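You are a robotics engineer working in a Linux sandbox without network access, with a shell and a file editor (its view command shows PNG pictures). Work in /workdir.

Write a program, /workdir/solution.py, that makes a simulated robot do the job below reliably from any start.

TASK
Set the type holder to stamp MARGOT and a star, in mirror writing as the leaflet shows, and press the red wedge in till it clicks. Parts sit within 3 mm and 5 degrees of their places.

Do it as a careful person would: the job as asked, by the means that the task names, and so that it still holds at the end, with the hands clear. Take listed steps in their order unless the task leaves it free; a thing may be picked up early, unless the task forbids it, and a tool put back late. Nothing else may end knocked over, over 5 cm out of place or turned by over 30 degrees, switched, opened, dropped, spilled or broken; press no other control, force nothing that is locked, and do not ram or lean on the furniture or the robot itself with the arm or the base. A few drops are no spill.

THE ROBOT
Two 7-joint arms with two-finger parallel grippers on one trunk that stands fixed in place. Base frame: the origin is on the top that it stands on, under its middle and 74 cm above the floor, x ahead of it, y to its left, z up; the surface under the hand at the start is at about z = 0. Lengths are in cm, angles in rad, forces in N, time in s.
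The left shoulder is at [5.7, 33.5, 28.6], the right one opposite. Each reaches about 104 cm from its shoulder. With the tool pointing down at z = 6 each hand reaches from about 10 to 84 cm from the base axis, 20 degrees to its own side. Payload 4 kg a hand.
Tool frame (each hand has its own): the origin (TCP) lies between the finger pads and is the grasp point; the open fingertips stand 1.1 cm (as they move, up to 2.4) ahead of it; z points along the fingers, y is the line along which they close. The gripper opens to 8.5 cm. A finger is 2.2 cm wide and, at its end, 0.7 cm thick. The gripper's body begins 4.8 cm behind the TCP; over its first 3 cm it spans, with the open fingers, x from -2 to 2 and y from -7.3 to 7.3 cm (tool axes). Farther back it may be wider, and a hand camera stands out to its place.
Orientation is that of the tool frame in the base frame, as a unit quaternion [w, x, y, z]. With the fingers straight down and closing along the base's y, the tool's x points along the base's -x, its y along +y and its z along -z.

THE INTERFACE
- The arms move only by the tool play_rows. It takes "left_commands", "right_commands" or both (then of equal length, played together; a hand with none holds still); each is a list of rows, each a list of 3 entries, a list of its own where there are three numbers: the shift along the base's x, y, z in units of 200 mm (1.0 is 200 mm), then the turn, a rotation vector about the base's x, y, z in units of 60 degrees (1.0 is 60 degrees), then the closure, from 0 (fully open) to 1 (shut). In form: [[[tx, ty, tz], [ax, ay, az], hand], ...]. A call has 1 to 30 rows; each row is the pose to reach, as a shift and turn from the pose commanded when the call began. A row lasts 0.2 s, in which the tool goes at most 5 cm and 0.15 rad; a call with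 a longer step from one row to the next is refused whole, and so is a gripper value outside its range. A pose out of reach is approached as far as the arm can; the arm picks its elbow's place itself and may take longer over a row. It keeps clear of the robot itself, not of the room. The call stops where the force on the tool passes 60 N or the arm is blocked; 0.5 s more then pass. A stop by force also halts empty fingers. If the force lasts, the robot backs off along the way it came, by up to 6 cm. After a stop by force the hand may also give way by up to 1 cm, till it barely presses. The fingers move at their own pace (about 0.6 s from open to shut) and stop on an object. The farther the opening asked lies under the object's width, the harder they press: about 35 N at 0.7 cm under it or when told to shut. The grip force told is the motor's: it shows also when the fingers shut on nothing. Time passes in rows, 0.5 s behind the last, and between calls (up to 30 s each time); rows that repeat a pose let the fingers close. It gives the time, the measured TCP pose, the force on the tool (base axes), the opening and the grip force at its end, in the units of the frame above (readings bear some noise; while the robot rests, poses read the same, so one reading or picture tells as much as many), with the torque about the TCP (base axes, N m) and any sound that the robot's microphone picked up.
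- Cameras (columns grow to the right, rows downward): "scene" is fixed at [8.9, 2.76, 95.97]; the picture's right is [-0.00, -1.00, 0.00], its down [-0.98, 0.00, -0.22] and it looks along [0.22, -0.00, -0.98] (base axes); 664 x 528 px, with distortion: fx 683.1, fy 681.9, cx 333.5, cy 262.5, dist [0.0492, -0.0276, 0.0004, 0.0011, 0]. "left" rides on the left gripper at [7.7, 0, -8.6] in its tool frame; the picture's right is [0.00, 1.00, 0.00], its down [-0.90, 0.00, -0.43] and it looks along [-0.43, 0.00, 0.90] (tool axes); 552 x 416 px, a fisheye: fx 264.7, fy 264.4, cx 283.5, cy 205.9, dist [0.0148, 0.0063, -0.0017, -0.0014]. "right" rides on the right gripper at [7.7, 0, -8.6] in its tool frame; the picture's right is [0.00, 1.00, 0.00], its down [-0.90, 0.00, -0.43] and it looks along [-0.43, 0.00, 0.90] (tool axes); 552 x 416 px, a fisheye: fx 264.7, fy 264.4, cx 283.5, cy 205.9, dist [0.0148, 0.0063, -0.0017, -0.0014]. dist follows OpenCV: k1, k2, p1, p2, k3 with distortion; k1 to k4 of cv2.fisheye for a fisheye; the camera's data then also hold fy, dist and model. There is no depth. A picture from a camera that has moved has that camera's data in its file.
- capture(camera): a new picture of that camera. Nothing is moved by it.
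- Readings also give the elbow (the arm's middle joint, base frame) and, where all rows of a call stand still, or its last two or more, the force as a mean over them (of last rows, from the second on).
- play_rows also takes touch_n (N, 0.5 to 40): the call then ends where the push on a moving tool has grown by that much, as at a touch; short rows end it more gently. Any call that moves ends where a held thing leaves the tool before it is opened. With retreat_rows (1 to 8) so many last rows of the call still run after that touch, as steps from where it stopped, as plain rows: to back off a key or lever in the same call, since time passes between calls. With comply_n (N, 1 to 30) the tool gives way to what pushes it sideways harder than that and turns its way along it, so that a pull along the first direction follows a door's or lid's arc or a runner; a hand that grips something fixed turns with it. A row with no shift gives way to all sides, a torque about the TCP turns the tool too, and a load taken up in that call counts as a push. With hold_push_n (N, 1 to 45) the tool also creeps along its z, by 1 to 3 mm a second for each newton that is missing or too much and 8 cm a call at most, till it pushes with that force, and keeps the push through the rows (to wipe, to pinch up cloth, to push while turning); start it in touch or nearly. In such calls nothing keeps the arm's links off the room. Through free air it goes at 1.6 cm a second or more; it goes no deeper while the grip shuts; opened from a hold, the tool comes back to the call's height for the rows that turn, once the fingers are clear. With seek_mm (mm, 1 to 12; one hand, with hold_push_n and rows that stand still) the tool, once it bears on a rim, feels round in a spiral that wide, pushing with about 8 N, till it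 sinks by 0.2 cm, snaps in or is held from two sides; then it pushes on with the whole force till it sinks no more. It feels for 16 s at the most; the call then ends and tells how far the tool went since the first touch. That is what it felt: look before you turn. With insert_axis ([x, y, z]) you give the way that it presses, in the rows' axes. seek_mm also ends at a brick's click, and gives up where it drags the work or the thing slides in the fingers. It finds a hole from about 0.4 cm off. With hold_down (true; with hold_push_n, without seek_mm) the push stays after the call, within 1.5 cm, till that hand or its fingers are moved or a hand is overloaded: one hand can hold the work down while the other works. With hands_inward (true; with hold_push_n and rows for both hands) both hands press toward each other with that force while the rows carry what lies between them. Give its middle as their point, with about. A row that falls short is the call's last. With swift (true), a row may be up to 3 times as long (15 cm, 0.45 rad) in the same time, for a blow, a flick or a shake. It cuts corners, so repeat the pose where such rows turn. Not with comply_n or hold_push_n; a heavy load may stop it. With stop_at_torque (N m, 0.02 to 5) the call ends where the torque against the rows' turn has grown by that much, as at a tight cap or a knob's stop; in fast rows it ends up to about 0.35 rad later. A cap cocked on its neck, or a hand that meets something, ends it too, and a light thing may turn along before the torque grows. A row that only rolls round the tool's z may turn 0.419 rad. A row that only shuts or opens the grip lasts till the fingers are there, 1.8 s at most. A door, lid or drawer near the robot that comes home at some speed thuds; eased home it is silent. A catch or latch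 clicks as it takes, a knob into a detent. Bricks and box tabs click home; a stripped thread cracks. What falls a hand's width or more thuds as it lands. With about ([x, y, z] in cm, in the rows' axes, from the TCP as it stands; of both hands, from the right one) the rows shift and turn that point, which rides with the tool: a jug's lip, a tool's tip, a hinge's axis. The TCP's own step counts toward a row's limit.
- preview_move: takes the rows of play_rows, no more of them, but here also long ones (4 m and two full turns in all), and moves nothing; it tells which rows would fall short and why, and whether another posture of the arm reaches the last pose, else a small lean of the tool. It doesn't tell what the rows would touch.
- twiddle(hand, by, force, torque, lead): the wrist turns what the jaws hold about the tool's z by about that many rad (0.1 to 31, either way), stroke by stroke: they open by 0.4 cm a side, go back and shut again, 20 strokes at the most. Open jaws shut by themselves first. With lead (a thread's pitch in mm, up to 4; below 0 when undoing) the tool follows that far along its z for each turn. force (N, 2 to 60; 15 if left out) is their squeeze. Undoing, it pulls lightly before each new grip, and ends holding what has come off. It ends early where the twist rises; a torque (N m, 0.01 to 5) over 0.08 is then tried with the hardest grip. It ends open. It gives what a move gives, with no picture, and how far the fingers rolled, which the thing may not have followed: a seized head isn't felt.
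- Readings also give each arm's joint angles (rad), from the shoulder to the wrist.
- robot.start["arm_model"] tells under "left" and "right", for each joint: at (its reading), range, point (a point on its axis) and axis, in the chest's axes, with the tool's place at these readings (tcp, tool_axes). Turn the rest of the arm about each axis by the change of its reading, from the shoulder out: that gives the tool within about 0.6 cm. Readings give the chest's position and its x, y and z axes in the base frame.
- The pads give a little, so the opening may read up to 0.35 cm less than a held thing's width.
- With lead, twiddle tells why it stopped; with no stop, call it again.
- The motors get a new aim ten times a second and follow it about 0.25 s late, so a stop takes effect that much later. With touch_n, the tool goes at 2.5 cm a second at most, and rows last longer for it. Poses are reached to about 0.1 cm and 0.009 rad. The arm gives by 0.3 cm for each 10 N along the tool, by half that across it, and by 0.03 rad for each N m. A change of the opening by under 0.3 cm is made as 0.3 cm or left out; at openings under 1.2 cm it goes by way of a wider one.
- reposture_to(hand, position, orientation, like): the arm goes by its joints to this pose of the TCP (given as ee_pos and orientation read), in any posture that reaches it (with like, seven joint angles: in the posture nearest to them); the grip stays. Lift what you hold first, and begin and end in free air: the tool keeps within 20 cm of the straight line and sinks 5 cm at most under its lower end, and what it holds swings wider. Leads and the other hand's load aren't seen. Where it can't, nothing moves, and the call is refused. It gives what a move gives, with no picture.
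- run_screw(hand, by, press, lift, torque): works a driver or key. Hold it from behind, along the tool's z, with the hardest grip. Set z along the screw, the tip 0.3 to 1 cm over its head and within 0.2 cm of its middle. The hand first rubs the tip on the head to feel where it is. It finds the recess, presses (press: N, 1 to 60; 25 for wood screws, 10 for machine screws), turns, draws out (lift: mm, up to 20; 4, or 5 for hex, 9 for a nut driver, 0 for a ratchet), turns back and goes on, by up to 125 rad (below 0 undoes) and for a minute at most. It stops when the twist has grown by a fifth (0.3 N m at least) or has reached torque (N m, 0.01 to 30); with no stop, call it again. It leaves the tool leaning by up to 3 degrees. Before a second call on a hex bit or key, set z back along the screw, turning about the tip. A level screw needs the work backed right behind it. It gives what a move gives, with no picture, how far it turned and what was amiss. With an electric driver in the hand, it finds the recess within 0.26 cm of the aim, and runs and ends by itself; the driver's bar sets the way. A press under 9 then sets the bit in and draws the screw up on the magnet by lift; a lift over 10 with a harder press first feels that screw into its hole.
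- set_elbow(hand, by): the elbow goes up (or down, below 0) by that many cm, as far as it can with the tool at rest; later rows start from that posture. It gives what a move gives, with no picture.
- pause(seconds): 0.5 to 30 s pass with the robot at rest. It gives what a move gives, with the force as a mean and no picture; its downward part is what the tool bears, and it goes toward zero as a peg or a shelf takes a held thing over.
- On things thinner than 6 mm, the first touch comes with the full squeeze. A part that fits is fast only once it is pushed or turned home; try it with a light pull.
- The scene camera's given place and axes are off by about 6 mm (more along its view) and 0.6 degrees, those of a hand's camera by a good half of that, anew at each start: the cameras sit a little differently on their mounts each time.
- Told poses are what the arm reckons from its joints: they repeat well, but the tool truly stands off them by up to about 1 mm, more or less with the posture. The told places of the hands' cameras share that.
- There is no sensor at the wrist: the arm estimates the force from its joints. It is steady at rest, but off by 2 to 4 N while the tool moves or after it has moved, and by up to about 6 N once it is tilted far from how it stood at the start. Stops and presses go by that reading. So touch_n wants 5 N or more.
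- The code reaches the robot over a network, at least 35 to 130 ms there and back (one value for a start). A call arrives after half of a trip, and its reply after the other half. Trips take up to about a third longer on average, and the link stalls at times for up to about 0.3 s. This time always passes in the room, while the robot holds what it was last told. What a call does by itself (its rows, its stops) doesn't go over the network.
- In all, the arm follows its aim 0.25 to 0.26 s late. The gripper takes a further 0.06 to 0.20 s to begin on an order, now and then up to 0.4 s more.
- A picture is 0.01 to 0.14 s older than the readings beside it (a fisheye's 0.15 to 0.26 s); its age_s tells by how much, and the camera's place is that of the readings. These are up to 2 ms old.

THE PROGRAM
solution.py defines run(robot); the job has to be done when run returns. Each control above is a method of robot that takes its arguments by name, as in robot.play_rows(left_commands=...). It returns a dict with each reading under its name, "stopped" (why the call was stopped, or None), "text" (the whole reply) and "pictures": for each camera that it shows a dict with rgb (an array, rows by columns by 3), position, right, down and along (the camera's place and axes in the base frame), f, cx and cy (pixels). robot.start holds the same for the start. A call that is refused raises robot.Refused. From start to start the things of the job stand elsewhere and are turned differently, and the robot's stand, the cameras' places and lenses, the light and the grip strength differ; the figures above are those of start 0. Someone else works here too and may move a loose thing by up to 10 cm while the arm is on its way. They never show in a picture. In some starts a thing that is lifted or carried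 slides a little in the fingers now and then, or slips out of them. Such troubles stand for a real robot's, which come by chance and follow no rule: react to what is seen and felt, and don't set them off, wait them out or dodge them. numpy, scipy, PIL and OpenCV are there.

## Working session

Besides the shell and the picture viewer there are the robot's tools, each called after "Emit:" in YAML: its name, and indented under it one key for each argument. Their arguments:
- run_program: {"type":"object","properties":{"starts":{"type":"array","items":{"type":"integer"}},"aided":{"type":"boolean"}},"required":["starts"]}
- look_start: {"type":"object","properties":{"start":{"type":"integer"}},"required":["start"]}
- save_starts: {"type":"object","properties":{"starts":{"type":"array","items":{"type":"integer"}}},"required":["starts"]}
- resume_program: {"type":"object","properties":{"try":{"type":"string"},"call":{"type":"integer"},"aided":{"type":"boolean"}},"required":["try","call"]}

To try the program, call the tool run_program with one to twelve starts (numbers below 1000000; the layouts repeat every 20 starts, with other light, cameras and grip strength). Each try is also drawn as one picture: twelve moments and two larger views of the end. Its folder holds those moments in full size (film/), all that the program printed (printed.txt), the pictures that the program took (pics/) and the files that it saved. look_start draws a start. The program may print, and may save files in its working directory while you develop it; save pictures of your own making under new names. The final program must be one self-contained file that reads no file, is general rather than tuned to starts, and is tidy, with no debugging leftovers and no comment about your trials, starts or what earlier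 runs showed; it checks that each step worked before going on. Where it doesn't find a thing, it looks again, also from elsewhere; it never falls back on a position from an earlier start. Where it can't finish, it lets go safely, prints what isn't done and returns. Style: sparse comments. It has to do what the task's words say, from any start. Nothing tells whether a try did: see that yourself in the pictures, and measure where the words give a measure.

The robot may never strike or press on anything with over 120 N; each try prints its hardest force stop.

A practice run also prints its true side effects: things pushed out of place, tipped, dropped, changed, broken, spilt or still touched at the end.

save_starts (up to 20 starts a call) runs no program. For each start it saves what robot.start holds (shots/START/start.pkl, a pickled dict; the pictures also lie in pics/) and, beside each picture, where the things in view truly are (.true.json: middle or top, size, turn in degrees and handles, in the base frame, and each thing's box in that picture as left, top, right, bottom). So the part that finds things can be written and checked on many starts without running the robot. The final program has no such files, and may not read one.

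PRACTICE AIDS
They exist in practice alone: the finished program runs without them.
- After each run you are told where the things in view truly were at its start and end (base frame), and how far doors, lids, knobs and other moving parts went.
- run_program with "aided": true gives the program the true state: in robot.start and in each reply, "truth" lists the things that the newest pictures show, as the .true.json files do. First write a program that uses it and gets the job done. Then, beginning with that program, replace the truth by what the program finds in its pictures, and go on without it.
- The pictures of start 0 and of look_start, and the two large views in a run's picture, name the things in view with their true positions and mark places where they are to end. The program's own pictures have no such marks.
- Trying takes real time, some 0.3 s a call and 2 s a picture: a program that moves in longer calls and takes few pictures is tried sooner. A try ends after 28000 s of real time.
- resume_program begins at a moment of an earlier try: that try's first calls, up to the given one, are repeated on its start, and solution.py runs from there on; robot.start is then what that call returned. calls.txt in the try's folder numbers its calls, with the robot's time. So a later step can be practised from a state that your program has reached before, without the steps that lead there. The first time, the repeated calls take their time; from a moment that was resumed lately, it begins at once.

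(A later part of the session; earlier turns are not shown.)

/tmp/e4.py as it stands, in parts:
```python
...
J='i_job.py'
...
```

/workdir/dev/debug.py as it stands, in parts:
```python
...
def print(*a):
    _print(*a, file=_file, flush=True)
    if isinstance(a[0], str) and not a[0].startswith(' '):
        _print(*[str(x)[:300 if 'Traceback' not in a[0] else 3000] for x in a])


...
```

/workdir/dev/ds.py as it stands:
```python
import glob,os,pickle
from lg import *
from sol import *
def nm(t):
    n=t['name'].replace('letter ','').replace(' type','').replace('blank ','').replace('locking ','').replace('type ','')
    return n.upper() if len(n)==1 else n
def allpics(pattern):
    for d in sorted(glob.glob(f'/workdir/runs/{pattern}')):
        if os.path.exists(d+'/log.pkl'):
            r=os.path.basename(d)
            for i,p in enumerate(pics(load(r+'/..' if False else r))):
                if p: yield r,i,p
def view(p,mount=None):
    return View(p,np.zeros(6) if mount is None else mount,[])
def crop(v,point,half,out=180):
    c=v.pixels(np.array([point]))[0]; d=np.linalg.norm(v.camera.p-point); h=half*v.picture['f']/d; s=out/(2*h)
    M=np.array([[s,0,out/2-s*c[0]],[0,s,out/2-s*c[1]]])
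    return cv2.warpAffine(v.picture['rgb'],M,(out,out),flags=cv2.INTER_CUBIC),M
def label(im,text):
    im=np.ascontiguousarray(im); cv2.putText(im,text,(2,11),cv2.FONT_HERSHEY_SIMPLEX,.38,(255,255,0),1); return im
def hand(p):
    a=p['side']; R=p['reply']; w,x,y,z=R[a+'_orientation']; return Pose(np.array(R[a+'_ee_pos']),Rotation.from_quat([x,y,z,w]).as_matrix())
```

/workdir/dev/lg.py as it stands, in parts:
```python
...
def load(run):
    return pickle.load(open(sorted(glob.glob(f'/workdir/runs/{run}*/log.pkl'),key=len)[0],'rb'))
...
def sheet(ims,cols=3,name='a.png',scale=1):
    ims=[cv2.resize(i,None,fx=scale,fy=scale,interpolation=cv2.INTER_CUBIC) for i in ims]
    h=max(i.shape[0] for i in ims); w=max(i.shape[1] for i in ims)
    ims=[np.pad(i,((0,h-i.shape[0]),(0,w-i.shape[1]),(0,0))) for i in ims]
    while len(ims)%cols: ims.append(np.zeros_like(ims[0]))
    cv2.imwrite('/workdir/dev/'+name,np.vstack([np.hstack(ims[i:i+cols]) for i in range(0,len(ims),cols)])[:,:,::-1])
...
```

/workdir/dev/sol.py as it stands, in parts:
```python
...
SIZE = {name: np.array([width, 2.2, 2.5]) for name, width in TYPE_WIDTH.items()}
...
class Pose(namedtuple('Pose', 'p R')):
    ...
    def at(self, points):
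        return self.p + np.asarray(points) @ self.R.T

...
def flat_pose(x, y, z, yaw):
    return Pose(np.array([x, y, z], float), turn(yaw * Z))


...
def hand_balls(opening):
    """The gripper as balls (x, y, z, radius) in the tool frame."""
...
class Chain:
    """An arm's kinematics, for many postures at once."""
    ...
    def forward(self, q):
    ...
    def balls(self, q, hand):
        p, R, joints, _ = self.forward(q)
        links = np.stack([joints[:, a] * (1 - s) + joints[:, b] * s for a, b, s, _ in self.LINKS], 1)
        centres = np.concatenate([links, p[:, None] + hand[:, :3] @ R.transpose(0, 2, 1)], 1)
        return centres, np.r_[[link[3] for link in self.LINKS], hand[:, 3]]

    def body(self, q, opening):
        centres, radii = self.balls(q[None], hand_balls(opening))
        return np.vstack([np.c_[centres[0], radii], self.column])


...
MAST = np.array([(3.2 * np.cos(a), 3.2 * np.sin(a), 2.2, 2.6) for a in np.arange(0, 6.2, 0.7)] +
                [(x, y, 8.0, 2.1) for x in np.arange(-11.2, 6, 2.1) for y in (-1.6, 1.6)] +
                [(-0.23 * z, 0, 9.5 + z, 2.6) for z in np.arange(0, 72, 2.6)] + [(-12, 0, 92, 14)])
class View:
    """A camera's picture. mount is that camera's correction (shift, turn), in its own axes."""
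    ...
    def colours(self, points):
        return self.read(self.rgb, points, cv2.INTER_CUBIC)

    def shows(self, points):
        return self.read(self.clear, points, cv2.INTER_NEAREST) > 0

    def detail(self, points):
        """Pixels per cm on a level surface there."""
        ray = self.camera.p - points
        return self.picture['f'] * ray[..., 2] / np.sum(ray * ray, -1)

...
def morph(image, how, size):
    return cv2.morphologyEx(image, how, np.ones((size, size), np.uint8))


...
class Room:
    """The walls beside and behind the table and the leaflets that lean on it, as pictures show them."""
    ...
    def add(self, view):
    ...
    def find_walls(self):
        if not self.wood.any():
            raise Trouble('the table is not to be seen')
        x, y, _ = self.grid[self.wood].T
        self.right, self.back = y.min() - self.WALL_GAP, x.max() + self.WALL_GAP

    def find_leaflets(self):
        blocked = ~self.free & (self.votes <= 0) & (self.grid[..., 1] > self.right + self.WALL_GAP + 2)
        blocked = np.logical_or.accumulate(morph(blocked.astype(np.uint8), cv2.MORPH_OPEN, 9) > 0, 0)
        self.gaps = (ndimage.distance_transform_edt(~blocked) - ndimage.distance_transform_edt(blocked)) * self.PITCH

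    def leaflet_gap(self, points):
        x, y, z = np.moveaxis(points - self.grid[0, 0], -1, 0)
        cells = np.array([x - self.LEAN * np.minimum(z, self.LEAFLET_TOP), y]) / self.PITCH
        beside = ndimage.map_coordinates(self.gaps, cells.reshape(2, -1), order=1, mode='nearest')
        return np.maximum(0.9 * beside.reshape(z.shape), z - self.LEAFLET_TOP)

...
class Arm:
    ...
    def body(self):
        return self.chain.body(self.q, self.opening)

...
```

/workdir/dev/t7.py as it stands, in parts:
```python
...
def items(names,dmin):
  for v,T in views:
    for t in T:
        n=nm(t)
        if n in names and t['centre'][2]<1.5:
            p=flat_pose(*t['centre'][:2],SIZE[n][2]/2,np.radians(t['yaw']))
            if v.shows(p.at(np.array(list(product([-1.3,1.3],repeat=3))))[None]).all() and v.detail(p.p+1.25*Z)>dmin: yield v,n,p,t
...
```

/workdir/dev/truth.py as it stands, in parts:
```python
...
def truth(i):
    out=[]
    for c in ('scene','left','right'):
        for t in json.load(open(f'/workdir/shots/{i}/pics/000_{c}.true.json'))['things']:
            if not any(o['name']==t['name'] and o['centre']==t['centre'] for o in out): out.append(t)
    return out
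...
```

View /workdir/dev/a.png

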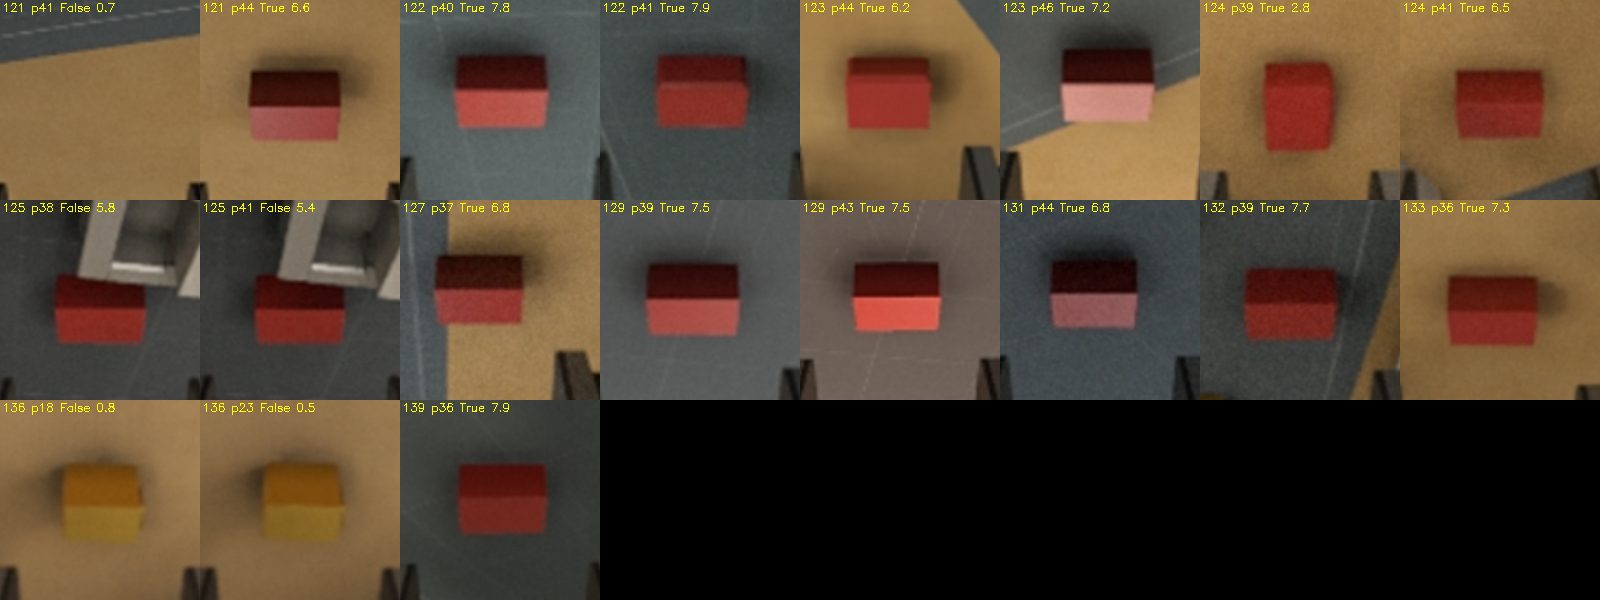

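```bash
cd /workdir/runs; head -24 015_start129/trace.txt | cut -c1-250; echo; grep -n -B7 -A6 "no room\|jaws found" 015_start131/trace.txt | cut -c1-220 | head -30
```

```text
  7s [0-4] p0 get_bearings -> None  K G A O L M T wedge spacer missing {'star', 'R', 'spacer'} 
  18s [4-6] p0 park left -> None  
      [7] play_rows right stop=None heard=None at [21.76, -28.66, 26.2] F [0.1, -1.4, -1.2] open 3.35 clock: 20.0
left_ee_pos: [26.97, 37.03, 43.99]
left_orientation: [0.0, 0.0, 1.0, -0.002]
left_ft_force: [0.7, -1.4, 0.3]
left_moment: [0.29, 0.01, -0.16]
left_opening: 3.44
left_finger_force: 0.2
left_joint angles: [-0.503, -0.232, -0.204, 1.621, -0.051, 1.747, -2.847]
left_elbow: [-2.8, 28.78, 69.4
      [8] REFUSED reposture_to it found no way there; nothing moved
      [9] REFUSED reposture_to it found no way there; nothing moved
  24s [4-11] p1 look_from [ 11 -28] 34 -> right  
      [12] reposture_to right stop=None heard=None at [29.57, -11.54, 37.8] F [-1.1, -1.0, -2.2] open 3.35 
      [13] reposture_to right stop=None heard=None at [16.48, 15.47, 25.39] F [0.0, -1.7, -1.1] open 3.35 
  40s [11-15] p2 look_from [11 10] 34 -> right  
  40s [4-15] p2 search . -> None  K G A O L M T wedge spacer star R spacer missing set() 
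  40s [15-15] p2 choose spacer@[26.74  6.72  1.1 ]/68 r11.22 0 -> (right [26.98  7.32  3.72] [0.65 0.   2.62] None)  
  45s [15-17] p3 look_from [29.87 -3.74  0.  ] 27 -> right  
  52s [17-19] p4 look_from [29.87 -3.74  0.  ] 24 . . -> right  
  52s [15-19] p4 calibrate right -> None  mount [ 0.26 -0.04  0.56] [0.03 0.01 0.03] 
  52s [19-19] p4 choose spacer@[41.74 -5.89  1.1 ]/95 r10.04 0 -> (right [41.69 -5.24  3.72] [0.65 0.   2.62] None)  
  56s [20-21] p5 inspect right spacer@[41.56 -5.57  1.1 ]/93 r9.14 -> True  truth spacer d[ 0.06 -0.07  0.  ] yaw 94.0 tilt 0 

8-  26s [10-12] p3 look_from [33.25  9.64  0.  ] 24 . . -> left  
9-  26s [7-12] p3 calibrate left -> None  mount [ 0.32  0.24 -0.41] [-0.01  0.1   0.06] 
10-  26s [12-12] p3 choose spacer@[31.25 24.73  1.1 ]/67 r5.97 0 -> (left [31.   24.13  3.72] [0.65 0.   2.62] None)  
11-      [13] reposture_to left stop=None heard=None at [31.06, 24.15, 14.99] F [-1.2, 0.3, 0.4] open 3.36 
12-  33s [14-15] p4 inspect left spacer@[31.15 24.6   1.1 ]/67 r10.08 -> True  truth spacer d[ 0.15 -0.1   0.  ] yaw -113.0 tilt 0 
13-  33s [15-15] p4 choose spacer@[31.15 24.6   1.1 ]/67 r10.08 0 -> (left [30.9  24.    3.72] [0.65 0.   2.62] None)  
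14-  38s [16-17] p5 inspect left spacer@[31.12 24.58  1.1 ]/67 r10.57 -> True  truth spacer d[ 0.12 -0.12  0.  ] yaw -113.0 tilt 0 
15:spacer: there is no room for the grasp
16-  38s [17-17] p5 choose spacer@[31.12 24.58  1.1 ]/67 r10.57 0 -> (left [30.87 23.98  3.72] [0.65 0.   2.62] None)  
17-  45s [18-19] p6 inspect left spacer@[31.13 24.62  1.1 ]/68 r9.17 -> True  truth spacer d[ 0.13 -0.08  0.  ] yaw -113.0 tilt 0 
18-  51s [19-23] p6 grab left spacer@[31.13 24.62  1.1 ]/-112 r9.17 [30.88 24.02  3.72] -> None  
19-  55s [25-25] p7 track_holder . -> True  holder err [-0.11  0.09] -0.2 
20-  55s [25-25] p7 measure_held left . spacer [ 0.65 -0.    2.62] -> ([-0.65 -0.02  2.62] [0. 0. 0.])  
21-  66s [25-32] p7 lower_into left [22.52  2.19  4.52] (0.30 0.03) -> -0.01  
--
90-  305s [178-179] p35 inspect left spacer@[ 15.39 -22.95   1.1 ]/119 r9.08 -> True  truth spacer d[ 0.09 -0.15  0.  ] yaw 119.0 tilt 0 
91-  310s [179-183] p35 grab left spacer@[ 15.39 -22.95   1.1 ]/119 r9.08 [ 15.39 -22.95   3.21] -> None  
92-  317s [183-188] p35 put_down left [ 26.  -15.    1.1] -> None  
93-  317s [188-188] p35 choose spacer@[ 26.  -15.    1.1]/120 r9.08 8 -> (right [ 25.68 -14.44   3.72] [0.65 0.   2.62] None)  
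94-  322s [188-189] p35 park left -> None  
95-      [190] reposture_to right stop=None heard=None at [25.62, -14.39, 14.94] F [0.4, -0.1, -1.8] open 3.44 
96-  328s [191-192] p36 inspect right spacer@[ 26.04 -14.96   1.1 ]/120 r10.16 -> True  truth spacer d[ 0.04 -0.06  0.  ] yaw 120.0 tilt 0 
97:  334s [192-197] p36 grab right spacer@[ 26.04 -14.96   1.1 ]/120 r10.16 [ 25.72 -14.4    3.72] !! the jaws found 1.43 cm instead of 2.20
98:spacer: the jaws found 1.43 cm instead of 2.20
99-  334s [197-197] p36 choose spacer@[ 26.04 -14.96   1.1 ]/120 r10.16 8 -> (right [ 25.72 -14.4    3.72] [0.65 0.   2.62] None)  
100-  336s [198-199] p37 inspect right spacer@[ 26.04 -14.96   1.1 ]/120 r10.16 -> False  truth spacer d[-0.26 -6.46  0.  ] yaw 119.0 tilt 0 
101-  336s [199-199] p37 choose spacer@[26.42 -8.47  1.1 ]/118 r9.86 8 -> (right [26.11 -7.9   3.72] [0.65 0.   2.62] None)  
102-  339s [200-201] p38 inspect right spacer@[26.41 -8.49  1.1 ]/118 r10.10 -> True  truth spacer d[0.11 0.01 0.  ] yaw 119.0 tilt 0 
103-  344s [201-205] p38 grab right spacer@[26.41 -8.49  1.1 ]/118 r10.10 [26.1  -7.92  3.72] -> None  
104-  346s [207-207] p39 track_holder . -> True  holder err [-0.01  0.04] -0.5 
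```

```bash
cd /workdir/runs; grep -n -B3 -A3 "upper arm" 015_start129/trace.txt | cut -c1-270 | head -44; grep -n "REFUSED\|no way" 015*/trace.txt | cut -c1-100; grep -n "out of reach\|fell short" 015*/trace.txt | cut -c1-150 | head
```

```text
23-  52s [19-19] p4 choose spacer@[41.74 -5.89  1.1 ]/95 r10.04 0 -> (right [41.69 -5.24  3.72] [0.65 0.   2.62] None)  
24-  56s [20-21] p5 inspect right spacer@[41.56 -5.57  1.1 ]/93 r9.14 -> True  truth spacer d[ 0.06 -0.07  0.  ] yaw 94.0 tilt 0 
25-  62s [21-25] p5 grab right spacer@[41.56 -5.57  1.1 ]/93 r9.14 [41.52 -4.92  3.72] -> None  
26:      [26] play_rows right stop=stopped in row 10 (right hand): the arm was blocked (upper arm on something outside); the commanded pose is now the measured one heard=None at [46.79, -30.46, 8.74] F [2.1, -1.1, -2.8] open 2.2 
27:      [27] play_rows right stop=stopped in row 2 (right hand): the arm was blocked (upper arm on something outside); the commanded pose is now the measured one heard=None at [46.76, -30.26, 8.76] F [1.3, -1.5, -2.1] open 2.2 
28:      [28] play_rows right stop=stopped in row 2 (right hand): the arm was blocked (upper arm on something outside); the commanded pose is now the measured one heard=None at [46.83, -30.78, 8.57] F [0.2, -6.6, -2.5] open 2.2 
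29:spacer: stopped in row 2 (right hand): the arm was blocked (upper arm on something outside); the commanded pose is now the measured one
30-  74s [28-33] p5 put_down right [ 32.  -12.    1.1] -> None  
31-  74s [33-33] p5 choose spacer@[26.34  7.12  1.1 ]/68 r5.65 0 -> (right [26.58  7.72  3.72] [0.65 0.   2.62] None)  
32-  77s [34-35] p6 inspect right spacer@[26.32  7.01  1.1 ]/68 r10.03 -> True  truth spacer d[ 0.12 -0.09  0.  ] yaw -112.0 tilt 0 
33-  83s [35-39] p6 grab right spacer@[26.32  7.01  1.1 ]/68 r10.03 [26.56  7.62  3.72] -> None  
34:      [40] play_rows right stop=stopped in row 12 (right hand): the arm was blocked (upper arm on something outside); the commanded pose is now the measured one heard=None at [46.69, -31.58, 9.12] F [0.3, 0.4, -1.9] open 2.2 
35:      [41] play_rows right stop=stopped in row 2 (right hand): the arm was blocked (upper arm on something outside); the commanded pose is now the measured one heard=None at [47.2, -32.77, 9.11] F [0.0, -1.1, -0.9] open 2.2 
36:      [42] play_rows right stop=stopped in row 3 (right hand): the arm was blocked (upper arm on something outside); the commanded pose is now the measured one heard=None at [47.54, -33.56, 9.01] F [-1.3, -3.5, -0.8] open 2.2 
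37:spacer: stopped in row 3 (right hand): the arm was blocked (upper arm on something outside); the commanded pose is now the measured one
38-  97s [42-47] p6 put_down right [26.32  7.01  1.1 ] -> None  
39-  97s [47-47] p6 choose spacer@[ 32.  -12.    1.1]/93 r9.14 0 -> (right [ 31.96 -11.35   3.72] [0.65 0.   2.62] None)  
40-  99s [48-49] p7 inspect right spacer@[ 32.03 -11.85   1.1 ]/93 r10.07 -> True  truth spacer d[ 0.03 -0.05  0.  ] yaw 93.0 tilt 0 
41-  105s [49-53] p7 grab right spacer@[ 32.03 -11.85   1.1 ]/93 r10.07 [ 32.   -11.21   3.72] -> None  
42:      [54] play_rows right stop=stopped in row 11 (right hand): the arm was blocked (upper arm on something outside); the commanded pose is now the measured one heard=None at [47.44, -32.83, 9.08] F [1.7, -1.2, -4.6] open 2.2 
43:      [55] play_rows right stop=stopped in row 3 (right hand): the arm was blocked (upper arm on something outside); the commanded pose is now the measured one heard=None at [47.53, -33.39, 9.06] F [0.1, -1.1, -2.2] open 2.2 
44:      [56] play_rows right stop=stopped in row 3 (right hand): the arm was blocked (upper arm on something outside); the commanded pose is now the measured one heard=None at [47.67, -33.49, 8.95] F [-0.7, 0.2, -0.1] open 2.2 
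45:spacer: stopped in row 3 (right hand): the arm was blocked (upper arm on something outside); the commanded pose is now the measured one
46:      [57] play_rows right stop=stopped in row 1 (right hand): the arm was blocked (upper arm on something outside); the commanded pose is now the measured one heard=None at [47.66, -32.96, 9.07] F [0.8, 1.3, -1.2] open 2.2 
47:      [58] play_rows right stop=stopped in row 1 (right hand): the arm was blocked (upper arm on something outside); the commanded pose is now the measured one heard=None at [47.67, -32.46, 9.14] F [-0.4, 8.0, 1.7] open 2.2 
48:      [59] play_rows right stop=stopped in row 1 (right hand): the arm was blocked (upper arm on something outside); the commanded pose is now the measured one heard=None at [47.63, -32.62, 9.05] F [1.0, 2.3, 0.3] open 2.2 
49:  113s [56-59] p7 put_down right [ 32.03 -11.85   1.1 ] !! stopped in row 1 (right hand): the arm was blocked (upper arm on something outside); the commanded pose is now the measured one
50:spacer: stopped in row 1 (right hand): the arm was blocked (upper arm on something outside); the commanded pose is now the measured one
51-  122s [59-64] p7 put_down right [ 32.03 -11.85   1.1 ] -> None  
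52-  122s [64-64] p7 choose spacer@[ 32.03 -11.85   1.1 ]/93 r10.07 0 -> (right [ 32.   -11.21   3.72] [0.65 0.   2.62] None)  
53-  128s [65-66] p8 inspect right spacer@[ 32.06 -12.21   1.1 ]/93 r9.94 -> True  truth spacer d[ 0.06 -0.01  0.  ] yaw 93.0 tilt 0 
--
137-  398s [245-245] p40 choose wedge@[38.07  9.02  0.7 ]/101 lying r9.61 9 -> (left [38.38  7.42  2.84] [2.14 0.   1.63] [38.07  9.02  1.1 ])  
138-      [247] reposture_to right stop=None heard=None at [27.22, -36.79, 43.85] F [0.9, -0.6, -1.6] open 3.35 
139-  405s [245-248] p40 park right -> None  
140:      [249] play_rows left stop=stopped in row 2 (right hand): the arm was blocked (upper arm on something outside); the commanded pose is now the measured one heard=None at [27.02, 37.01, 44.02] F [0.5, -1.5, 0.3] open 3.44 
141-  416s [245-252] p41 look_from [34.56  0.48  0.  ] 27 -> left  
142-  423s [252-254] p42 look_from [34.56  0.48  0.  ] 24 . . -> left  
143-  423s [245-254] p42 calibrate left -> None  mount [ 0.15  0.04 -0.56] [ 0.03 -0.07  0.24] 
015_start123/trace.txt:125:      [242] REFUSED reposture_to it found no way there; nothing moved
015_start123/trace.txt:127:      [244] REFUSED reposture_to it found no way there; nothing moved
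015_start129/trace.txt:12:      [8] REFUSED reposture_to it found no way there; nothing moved
015_start129/trace.txt:13:      [9] REFUSED reposture_to it found no way there; nothing moved
015_start129/trace.txt:129:      [236] REFUSED reposture_to it found no way there; nothing moved
015_start129/trace.txt:130:      [237] REFUSED reposture_to it found no way there; nothing moved
015_start129/trace.txt:131:      [238] REFUSED reposture_to it found no way there; nothing moved
015_start129/trace.txt:132:  388s [234-238] p39 put_down right [38.05  8.95  1.1 ] !! it found no wa
015_start129/trace.txt:133:wedge: it found no way there; nothing moved
015_start132/trace.txt:106:      [223] REFUSED reposture_to it found no way there; nothing moved
```

```bash
cd /workdir/dev; cat > t29.py <<'EOF'
from ds import *
L=load('015_start129'); st=L[0][2]; C={a:Chain(st,a) for a in ('left','right')}
room=Room()
for c,p in st['pictures'].items():
    p=dict(p,rgb=cv2.imdecode(p['rgb'],1)); room.add(View(p,np.zeros(6),np.vstack([C[a].body(np.array(st[a+'_joint angles']),8.5) for a in C]+[MAST[:-1]])))
room.find_walls(); print('wall',room.right,room.back)
for n in (25,26,27,28,40,41,42,54,57,59,247,249):
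    r=L[n][2]; q=np.array(r['right_joint angles']); c,rad=C['right'].balls(q[None],hand_balls(2)); J=C['right'].forward(q[None])[2][0]
    print(n,q,'elbow',r['right_elbow'],'J',J[2].round(1),J[3].round(1),J[4].round(1),'min y',(c[0,:,1]-rad).min().round(1),(c[0,:,1]-rad).argmin())
print(L[7][2]['text'][-700:])
EOF
python3 t29.py
```

```text
wall -60.2 86.2
25 [ 0.108  0.841 -0.918  1.782  0.819  0.949  0.251] elbow [36.91, -30.39, 57.01] J [ 21.7 -32.5  42.6] [ 36.9 -30.4  57. ] [ 39.8 -13.4  45.3] min y -38.3 0
26 [-0.398  0.661 -0.686  1.923  0.604  0.777 -0.136] elbow [29.2, -43.5, 62.0] J [ 17.5 -39.1  45.2] [ 29.3 -43.5  62. ] [ 40.9 -34.4  47.3] min y -51.0 3
27 [-0.4    0.66  -0.686  1.923  0.593  0.771 -0.138] elbow [29.2, -43.6, 62.11] J [ 17.4 -39.1  45.2] [ 29.2 -43.5  62.1] [ 40.9 -34.5  47.4] min y -51.0 3
28 [-0.4    0.661 -0.67   1.922  0.586  0.77  -0.152] elbow [29.19, -43.6, 62.01] J [ 17.4 -39.1  45.2] [ 29.2 -43.5  62. ] [ 41.  -34.7  47.2] min y -51.0 3
40 [-0.415  0.634 -0.639  1.929  0.525  0.75  -0.141] elbow [28.19, -43.62, 62.7] J [ 16.9 -39.1  45.5] [ 28.3 -43.5  62.7] [ 40.5 -35.6  47.8] min y -51.0 3
41 [-0.415  0.634 -0.613  1.916  0.525  0.754 -0.141] elbow [28.2, -43.49, 62.68] J [ 16.9 -39.1  45.5] [ 28.3 -43.5  62.7] [ 40.8 -36.1  47.7] min y -51.0 3
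42 [-0.414  0.634 -0.592  1.908  0.52   0.754 -0.143] elbow [28.29, -43.5, 62.69] J [ 16.9 -39.1  45.5] [ 28.3 -43.5  62.7] [ 41.  -36.5  47.7] min y -51.0 3
54 [-0.417  0.63  -0.599  1.915  0.503  0.738 -0.105] elbow [28.2, -43.51, 62.8] J [ 16.9 -39.1  45.6] [ 28.1 -43.5  62.8] [ 40.7 -36.4  47.8] min y -51.0 3
57 [-0.417  0.632 -0.592  1.908  0.49   0.74  -0.089] elbow [28.22, -43.5, 62.7] J [ 16.9 -39.1  45.6] [ 28.2 -43.5  62.7] [ 40.9 -36.6  47.7] min y -51.0 3
59 [-0.415  0.632 -0.597  1.909  0.492  0.737 -0.08 ] elbow [28.2, -43.51, 62.69] J [ 16.9 -39.1  45.6] [ 28.2 -43.5  62.7] [ 40.9 -36.4  47.8] min y -51.0 3
247 [ 0.85  -0.333  0.63   1.641  0.204  1.785 -1.576] elbow [-2.4, -43.5, 68.51] J [  2.3 -38.9  48.5] [ -2.3 -43.5  68.5] [ 17.5 -38.7  72.7] min y -51.0 3
249 [ 0.841 -0.335  0.618  1.644  0.209  1.784 -1.59 ] elbow [-2.5, -43.51, 68.49] J [  2.3 -38.9  48.4] [ -2.5 -43.5  68.4] [ 17.3 -38.6  72.7] min y -51.0 3
oint angles: [-0.503, -0.232, -0.204, 1.621, -0.051, 1.747, -2.847]
left_elbow: [-2.8, 28.78, 69.49]
right_ee_pos: [21.76, -28.66, 26.2]
right_orientation: [0.002, -0.001, 1.0, 0.0]
right_ft_force: [0.1, -1.4, -1.2]
right_moment: [0.36, 0.07, 0.03]
right_opening: 3.35
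right_finger_force: 0.1
right_joint angles: [1.969, 0.641, 2.522, 2.278, -0.36, 1.417, -2.429]
right_elbow: [-2.29, -8.89, 62.1]
right hand out of reach, approached as far as the arm can: row 8 (row 8: the arm would meet the robot's body; short by 3.3 cm and 0.0 rad)
right joints allow a turn about the tool's z of: [0.0, -6.109]
chest position: [-0.01, 0.01, 28.58]
chest axes: [[1.0, 0.0, 0.0], [0.0, 1.0, 0.0], [0.0, 0.0, 1.0]]
```

View /workdir/runs/015_start129/film.png

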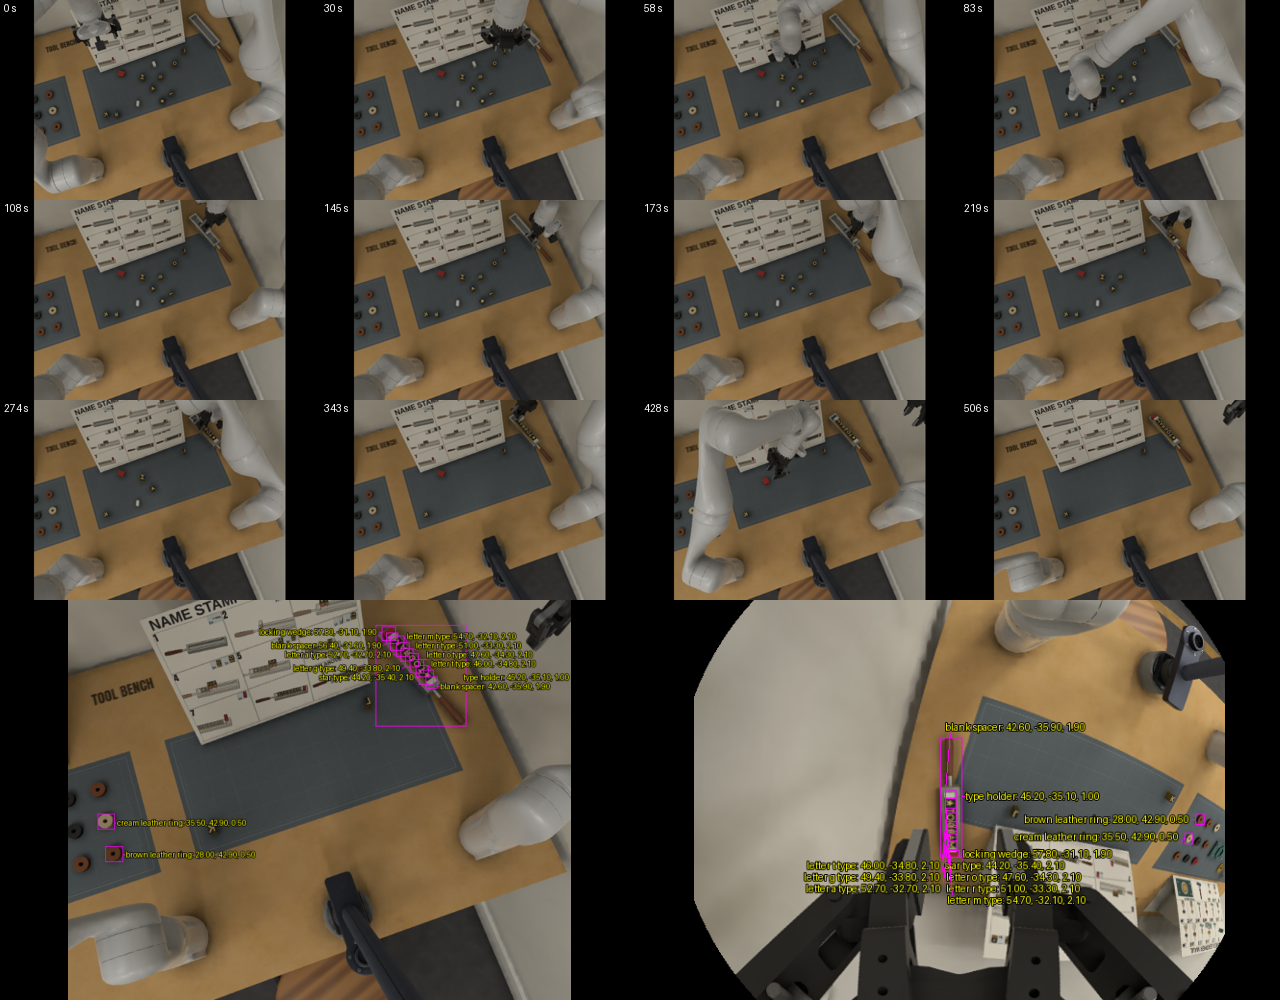

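Emit:
save_starts:
  starts: [200,201,202,203,204,205,206,207,208,209,210,211,212,213,214,215,216,217,218,219]

```text
shots/200: start.pkl, pics/000_scene.true.json, pics/000_right.true.json, pics/000_left.true.json
shots/201: start.pkl, pics/000_scene.true.json, pics/000_right.true.json, pics/000_left.true.json
shots/202: start.pkl, pics/000_scene.true.json, pics/000_right.true.json, pics/000_left.true.json
shots/203: start.pkl, pics/000_scene.true.json, pics/000_right.true.json, pics/000_left.true.json
shots/204: start.pkl, pics/000_scene.true.json, pics/000_right.true.json, pics/000_left.true.json
shots/205: start.pkl, pics/000_scene.true.json, pics/000_right.true.json, pics/000_left.true.json
shots/206: start.pkl, pics/000_scene.true.json, pics/000_right.true.json, pics/000_left.true.json
shots/207: start.pkl, pics/000_scene.true.json, pics/000_right.true.json, pics/000_left.true.json
shots/208: start.pkl, pics/000_scene.true.json, pics/000_right.true.json, pics/000_left.true.json
shots/209: start.pkl, pics/000_scene.true.json, pics/000_right.true.json, pics/000_left.true.json
shots/210: start.pkl, pics/000_scene.true.json, pics/000_right.true.json, pics/000_left.true.json
shots/211: start.pkl, pics/000_scene.true.json, pics/000_right.true.json, pics/000_left.true.json
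shots/212: start.pkl, pics/000_scene.true.json, pics/000_right.true.json, pics/000_left.true.json
shots/213: start.pkl, pics/000_scene.true.json, pics/000_right.true.json, pics/000_left.true.json
shots/214: start.pkl, pics/000_scene.true.json, pics/000_right.true.json, pics/000_left.true.json
shots/215: start.pkl, pics/000_scene.true.json, pics/000_right.true.json, pics/000_left.true.json
shots/216: start.pkl, pics/000_scene.true.json, pics/000_right.true.json, pics/000_left.true.json
shots/217: start.pkl, pics/000_scene.true.json, pics/000_right.true.json, pics/000_left.true.json
shots/218: start.pkl, pics/000_scene.true.json, pics/000_right.true.json, pics/000_left.true.json
shots/219: start.pkl, pics/000_scene.true.json, pics/000_right.true.json, pics/000_left.true.json
```

```bash
cd /workdir; ls shots | wc -l; cat dev/t22.py; cat dev/truth.py
```

```text
40
from ds import *
np.set_printoptions(precision=1,suppress=True,linewidth=200)
ims=[]
for d in sorted(glob.glob('/workdir/runs/014*/log.pkl')):
    r=d.split('/')[-2]; L=load(r); C={a:Chain(L[0][2],a) for a in ('left','right')}
    room=Room(); st=L[0][2]
    def V(p,rep): return View(p,np.zeros(6),np.vstack([C[a].body(np.array(rep[a+'_joint angles']),rep[a+'_opening']) for a in C]+[MAST[:-1]]))
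    for c,p in st['pictures'].items(): room.add(V(dict(p,rgb=cv2.imdecode(p['rgb'],1)),st))
    t=min((t for t in st['truth'] if 'leaflet' in t['name']),key=lambda t:t['centre'][1]); leaf=flat_pose(*t['centre'][:2],0,np.radians(t['yaw']+90))
    surf=leaf.at([[(-9.6+.5*z,y,z) for y in np.arange(-21,21.1,1)] for z in (0,10,20,26)])
    parts=np.array([u['centre'] for u in st['truth'] if nm(u) in SIZE])
    out=[]
    def note():
        room.settle(); out.append(f'{room.leaflet_gap(surf).max():.1f}/{room.leaflet_gap(parts).min():.1f}/{room.right:.0f},{room.back:.0f}')
    note(); k=0
    for p in pics(L)[1:]:
        if p['position'][2]>20 and k<8:
            room.add(V(p,p['reply'])); k+=1; note()
    print(r[-3:],*out)
    im=np.uint8(room.blocked*120+room.free*60)[::-1,::-1,None].repeat(3,2).copy()
    for u,v in ((-9.6,-21),(-9.6,21),(9.6,21),(9.6,-21)):
        x,y,_=leaf.at([u,v,0]); cv2.circle(im,(int((80-y)*2),int((90-x)*2)),2,(255,0,0),-1)
    ims.append(label(im,r))
sheet(ims,4)
import json,pickle,numpy as np
def truth(i):
    out=[]
    for c in ('scene','left','right'):
        for t in json.load(open(f'/workdir/shots/{i}/pics/000_{c}.true.json'))['things']:
            if not any(o['name']==t['name'] and o['centre']==t['centre'] for o in out): out.append(t)
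    return out
if __name__=='__main__':
  for i in range(20):
    d=pickle.load(open(f'/workdir/shots/{i}/start.pkl','rb'))
    print('---',i,'L',d['left_ee_pos'],'R',d['right_ee_pos'],'cam',d['pictures']['scene']['position'],round(d['pictures']['scene']['f']),d['pictures']['scene']['rgb'].shape, d['pictures']['left']['f'],d['pictures']['left']['rgb'].shape,d['pictures']['left'].get('model'))
    s=''
    for t in sorted(truth(i),key=lambda t:t['name']):
        n=t['name'].replace('letter ','').replace(' type','')
        if 'ring' in n: continue
        s+=f"{n}:{t['centre'][0]},{t['centre'][1]},{t['yaw']:.0f}"+(f",T{t['tilt']}" if t['tilt'] else '')+' | '
    print(s)
```

Emit:
save_starts:
  starts: [220,221,222,223,224,225,226,227,228,229,230,231,232,233,234,235,236,237,238,239]

```text
shots/220: start.pkl, pics/000_scene.true.json, pics/000_right.true.json, pics/000_left.true.json
shots/221: start.pkl, pics/000_scene.true.json, pics/000_right.true.json, pics/000_left.true.json
shots/222: start.pkl, pics/000_scene.true.json, pics/000_right.true.json, pics/000_left.true.json
shots/223: start.pkl, pics/000_scene.true.json, pics/000_right.true.json, pics/000_left.true.json
shots/224: start.pkl, pics/000_scene.true.json, pics/000_right.true.json, pics/000_left.true.json
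shots/225: start.pkl, pics/000_scene.true.json, pics/000_right.true.json, pics/000_left.true.json
shots/226: start.pkl, pics/000_scene.true.json, pics/000_right.true.json, pics/000_left.true.json
shots/227: start.pkl, pics/000_scene.true.json, pics/000_right.true.json, pics/000_left.true.json
shots/228: start.pkl, pics/000_scene.true.json, pics/000_right.true.json, pics/000_left.true.json
shots/229: start.pkl, pics/000_scene.true.json, pics/000_right.true.json, pics/000_left.true.json
shots/230: start.pkl, pics/000_scene.true.json, pics/000_right.true.json, pics/000_left.true.json
shots/231: start.pkl, pics/000_scene.true.json, pics/000_right.true.json, pics/000_left.true.json
shots/232: start.pkl, pics/000_scene.true.json, pics/000_right.true.json, pics/000_left.true.json
shots/233: start.pkl, pics/000_scene.true.json, pics/000_right.true.json, pics/000_left.true.json
shots/234: start.pkl, pics/000_scene.true.json, pics/000_right.true.json, pics/000_left.true.json
shots/235: start.pkl, pics/000_scene.true.json, pics/000_right.true.json, pics/000_left.true.json
shots/236: start.pkl, pics/000_scene.true.json, pics/000_right.true.json, pics/000_left.true.json
shots/237: start.pkl, pics/000_scene.true.json, pics/000_right.true.json, pics/000_left.true.json
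shots/238: start.pkl, pics/000_scene.true.json, pics/000_right.true.json, pics/000_left.true.json
shots/239: start.pkl, pics/000_scene.true.json, pics/000_right.true.json, pics/000_left.true.json
```

Emit:
save_starts:
  starts: [240,241,242,243,244,245,246,247,248,249,250,251,252,253,254,255,256,257,258,259]

```text
shots/240: start.pkl, pics/000_scene.true.json, pics/000_right.true.json, pics/000_left.true.json
shots/241: start.pkl, pics/000_scene.true.json, pics/000_right.true.json, pics/000_left.true.json
shots/242: start.pkl, pics/000_scene.true.json, pics/000_right.true.json, pics/000_left.true.json
shots/243: start.pkl, pics/000_scene.true.json, pics/000_right.true.json, pics/000_left.true.json
shots/244: start.pkl, pics/000_scene.true.json, pics/000_right.true.json, pics/000_left.true.json
shots/245: start.pkl, pics/000_scene.true.json, pics/000_right.true.json, pics/000_left.true.json
shots/246: start.pkl, pics/000_scene.true.json, pics/000_right.true.json, pics/000_left.true.json
shots/247: start.pkl, pics/000_scene.true.json, pics/000_right.true.json, pics/000_left.true.json
shots/248: start.pkl, pics/000_scene.true.json, pics/000_right.true.json, pics/000_left.true.json
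shots/249: start.pkl, pics/000_scene.true.json, pics/000_right.true.json, pics/000_left.true.json
shots/250: start.pkl, pics/000_scene.true.json, pics/000_right.true.json, pics/000_left.true.json
shots/251: start.pkl, pics/000_scene.true.json, pics/000_right.true.json, pics/000_left.true.json
shots/252: start.pkl, pics/000_scene.true.json, pics/000_right.true.json, pics/000_left.true.json
shots/253: start.pkl, pics/000_scene.true.json, pics/000_right.true.json, pics/000_left.true.json
shots/254: start.pkl, pics/000_scene.true.json, pics/000_right.true.json, pics/000_left.true.json
shots/255: start.pkl, pics/000_scene.true.json, pics/000_right.true.json, pics/000_left.true.json
shots/256: start.pkl, pics/000_scene.true.json, pics/000_right.true.json, pics/000_left.true.json
shots/257: start.pkl, pics/000_scene.true.json, pics/000_right.true.json, pics/000_left.true.json
shots/258: start.pkl, pics/000_scene.true.json, pics/000_right.true.json, pics/000_left.true.json
shots/259: start.pkl, pics/000_scene.true.json, pics/000_right.true.json, pics/000_left.true.json
```

Emit:
save_starts:
  starts: [260,261,262,263,264,265,266,267,268,269,270,271,272,273,274,275,276,277,278,279]

```text
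shots/260: start.pkl, pics/000_scene.true.json, pics/000_right.true.json, pics/000_left.true.json
shots/261: start.pkl, pics/000_scene.true.json, pics/000_right.true.json, pics/000_left.true.json
shots/262: start.pkl, pics/000_scene.true.json, pics/000_right.true.json, pics/000_left.true.json
shots/263: start.pkl, pics/000_scene.true.json, pics/000_right.true.json, pics/000_left.true.json
shots/264: start.pkl, pics/000_scene.true.json, pics/000_right.true.json, pics/000_left.true.json
shots/265: start.pkl, pics/000_scene.true.json, pics/000_right.true.json, pics/000_left.true.json
shots/266: start.pkl, pics/000_scene.true.json, pics/000_right.true.json, pics/000_left.true.json
shots/267: start.pkl, pics/000_scene.true.json, pics/000_right.true.json, pics/000_left.true.json
shots/268: start.pkl, pics/000_scene.true.json, pics/000_right.true.json, pics/000_left.true.json
shots/269: start.pkl, pics/000_scene.true.json, pics/000_right.true.json, pics/000_left.true.json
shots/270: start.pkl, pics/000_scene.true.json, pics/000_right.true.json, pics/000_left.true.json
shots/271: start.pkl, pics/000_scene.true.json, pics/000_right.true.json, pics/000_left.true.json
shots/272: start.pkl, pics/000_scene.true.json, pics/000_right.true.json, pics/000_left.true.json
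shots/273: start.pkl, pics/000_scene.true.json, pics/000_right.true.json, pics/000_left.true.json
shots/274: start.pkl, pics/000_scene.true.json, pics/000_right.true.json, pics/000_left.true.json
shots/275: start.pkl, pics/000_scene.true.json, pics/000_right.true.json, pics/000_left.true.json
shots/276: start.pkl, pics/000_scene.true.json, pics/000_right.true.json, pics/000_left.true.json
shots/277: start.pkl, pics/000_scene.true.json, pics/000_right.true.json, pics/000_left.true.json
shots/278: start.pkl, pics/000_scene.true.json, pics/000_right.true.json, pics/000_left.true.json
shots/279: start.pkl, pics/000_scene.true.json, pics/000_right.true.json, pics/000_left.true.json
```

```bash
cd /workdir/dev; cat > st.py <<'EOF'
from ds import *
from truth import truth
np.set_printoptions(precision=1,suppress=True,linewidth=200)
def starts():
    for i in sorted(map(int,os.listdir('/workdir/shots'))):
        yield i,pickle.load(open(f'/workdir/shots/{i}/start.pkl','rb'))
    for d in sorted(glob.glob('/workdir/runs/01[4-9]*/log.pkl')+glob.glob('/workdir/runs/0[2-9]*/log.pkl')):
        st=pickle.load(open(d,'rb'))[0][2]
        for p in st['pictures'].values(): p['rgb']=cv2.imdecode(p['rgb'],1)
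        yield int(d.split('start')[1].split('/')[0]),st
OFF={}
for i in range(20):
    c=[t for t in truth(i) if nm(t)=='L'][0]['centre']; OFF[i]=np.array([c[0]-43,c[1]+15.5,0])
def views(st):
    C={a:Chain(st,a) for a in ('left','right')}; B=np.vstack([C[a].body(np.array(st[a+'_joint angles']),8.5) for a in C]+[MAST[:-1]])
    return [View(st['pictures'][c],np.zeros(6),B) for c in ('left','right','scene')]
def leaflet(i):
    t=min((t for t in truth(i%20) if 'leaflet' in t['name']),key=lambda t:t['centre'][1]); return flat_pose(*t['centre'][:2],0,np.radians(t['yaw']+90))
EOF
cat > t30.py <<'EOF'
from st import *
rows=[]; ims=[]
for i,st in starts():
    room=Room(); V=views(st)
    for v in V: room.add(v)
    room.find_walls(); room.find_leaflets(); o=OFF[i%20]
    surf=leaflet(i).at([[(-9.6+.5*z,y,z) for y in np.arange(-21,21.1,1)] for z in (0,10,20,26)])
    parts=np.array([u['centre'] for u in truth(i%20) if nm(u) in SIZE])
    e=(i,room.right-o[1]+45.5,room.back-o[0]-77,room.leaflet_gap(surf).max(),room.leaflet_gap(parts).min()); rows.append(e)
    if abs(e[1])>1.6 or e[3]>1.5 or e[4]<0:
        print(np.array(e)); im=np.uint8((room.gaps<0)*90+room.wood*120)[::-1,::-1,None].repeat(3,2).copy(); ims+=[label(im,str(i)),cv2.resize(st['pictures']['scene']['rgb'],(260,200))]
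R=np.array(rows); print(np.percentile(R[:,1:],[0,5,25,50,75,95,100],axis=0))
sheet(ims[:30],6)
EOF
python3 t30.py
```

```text
[10.  -0.2  0.2  1.5  2.3]
[11.  -0.2 -0.3  1.6  6.1]
[13.  -0.2 -1.3  2.1  6.8]
[218.    0.3  -0.8   1.5   7.2]
[230.    0.8   2.2   2.7   4. ]
[233.    0.3   0.7   2.1   7.3]
[247.   -0.2  -1.3   1.9   5.1]
[250.    0.3   1.7   2.2   2.4]
[252.   -0.2  -1.3   1.9   3.8]
[254.    0.3  -0.8   1.8   4.7]
[257.   -1.7  -1.3   1.    6.9]
[268.   -1.7  -0.8   0.8   2.8]
[270.   -0.2   1.7   1.9   3.9]
[273.    1.3  -0.8   1.6   6. ]
[274.   -0.2  -0.3   1.5   5.1]
[104.   -0.2   0.7   5.3   5.1]
[105.   -1.7   0.2   0.8   7.1]
[111.    0.3   0.2   1.9   6.5]
[114.   -0.2  -0.3   1.5   5.3]
[129.   -9.7   9.2   1.5   4.3]
[133.   -0.7   0.2   2.    6.1]
[[-9.7 -1.8 -0.2  1.7]
 [-1.2 -1.3  0.4  3.1]
 [-0.7 -0.8  0.6  4. ]
 [-0.2 -0.8  0.9  4.8]
 [ 0.3 -0.2  1.2  6.4]
 [ 0.8  0.7  1.9  7.2]
 [ 1.3  9.2  5.3  7.8]]
```

```bash
cd /workdir/dev; cat > t31.py <<'EOF'
from st import *
ims=[]
for i,st in starts():
    if i not in (129,104,230,257,273): continue
    room=Room()
    for v in views(st):
        r=Room(); r.add(v)
        im=np.uint8(np.clip(v.colours(r.grid),0,255)*(v.shows(r.grid)&(v.detail(r.grid)>1.5))[...,None]); 
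        e=morph(np.uint8(r.wood),cv2.MORPH_GRADIENT,2)>0; im[e]=(0,255,0)
        ims.append(label(cv2.resize(im[::-1,::-1],None,fx=1.5,fy=1.5),str(i)))
sheet(ims,3)
EOF
python3 t31.py
```

```text
(no output)
```

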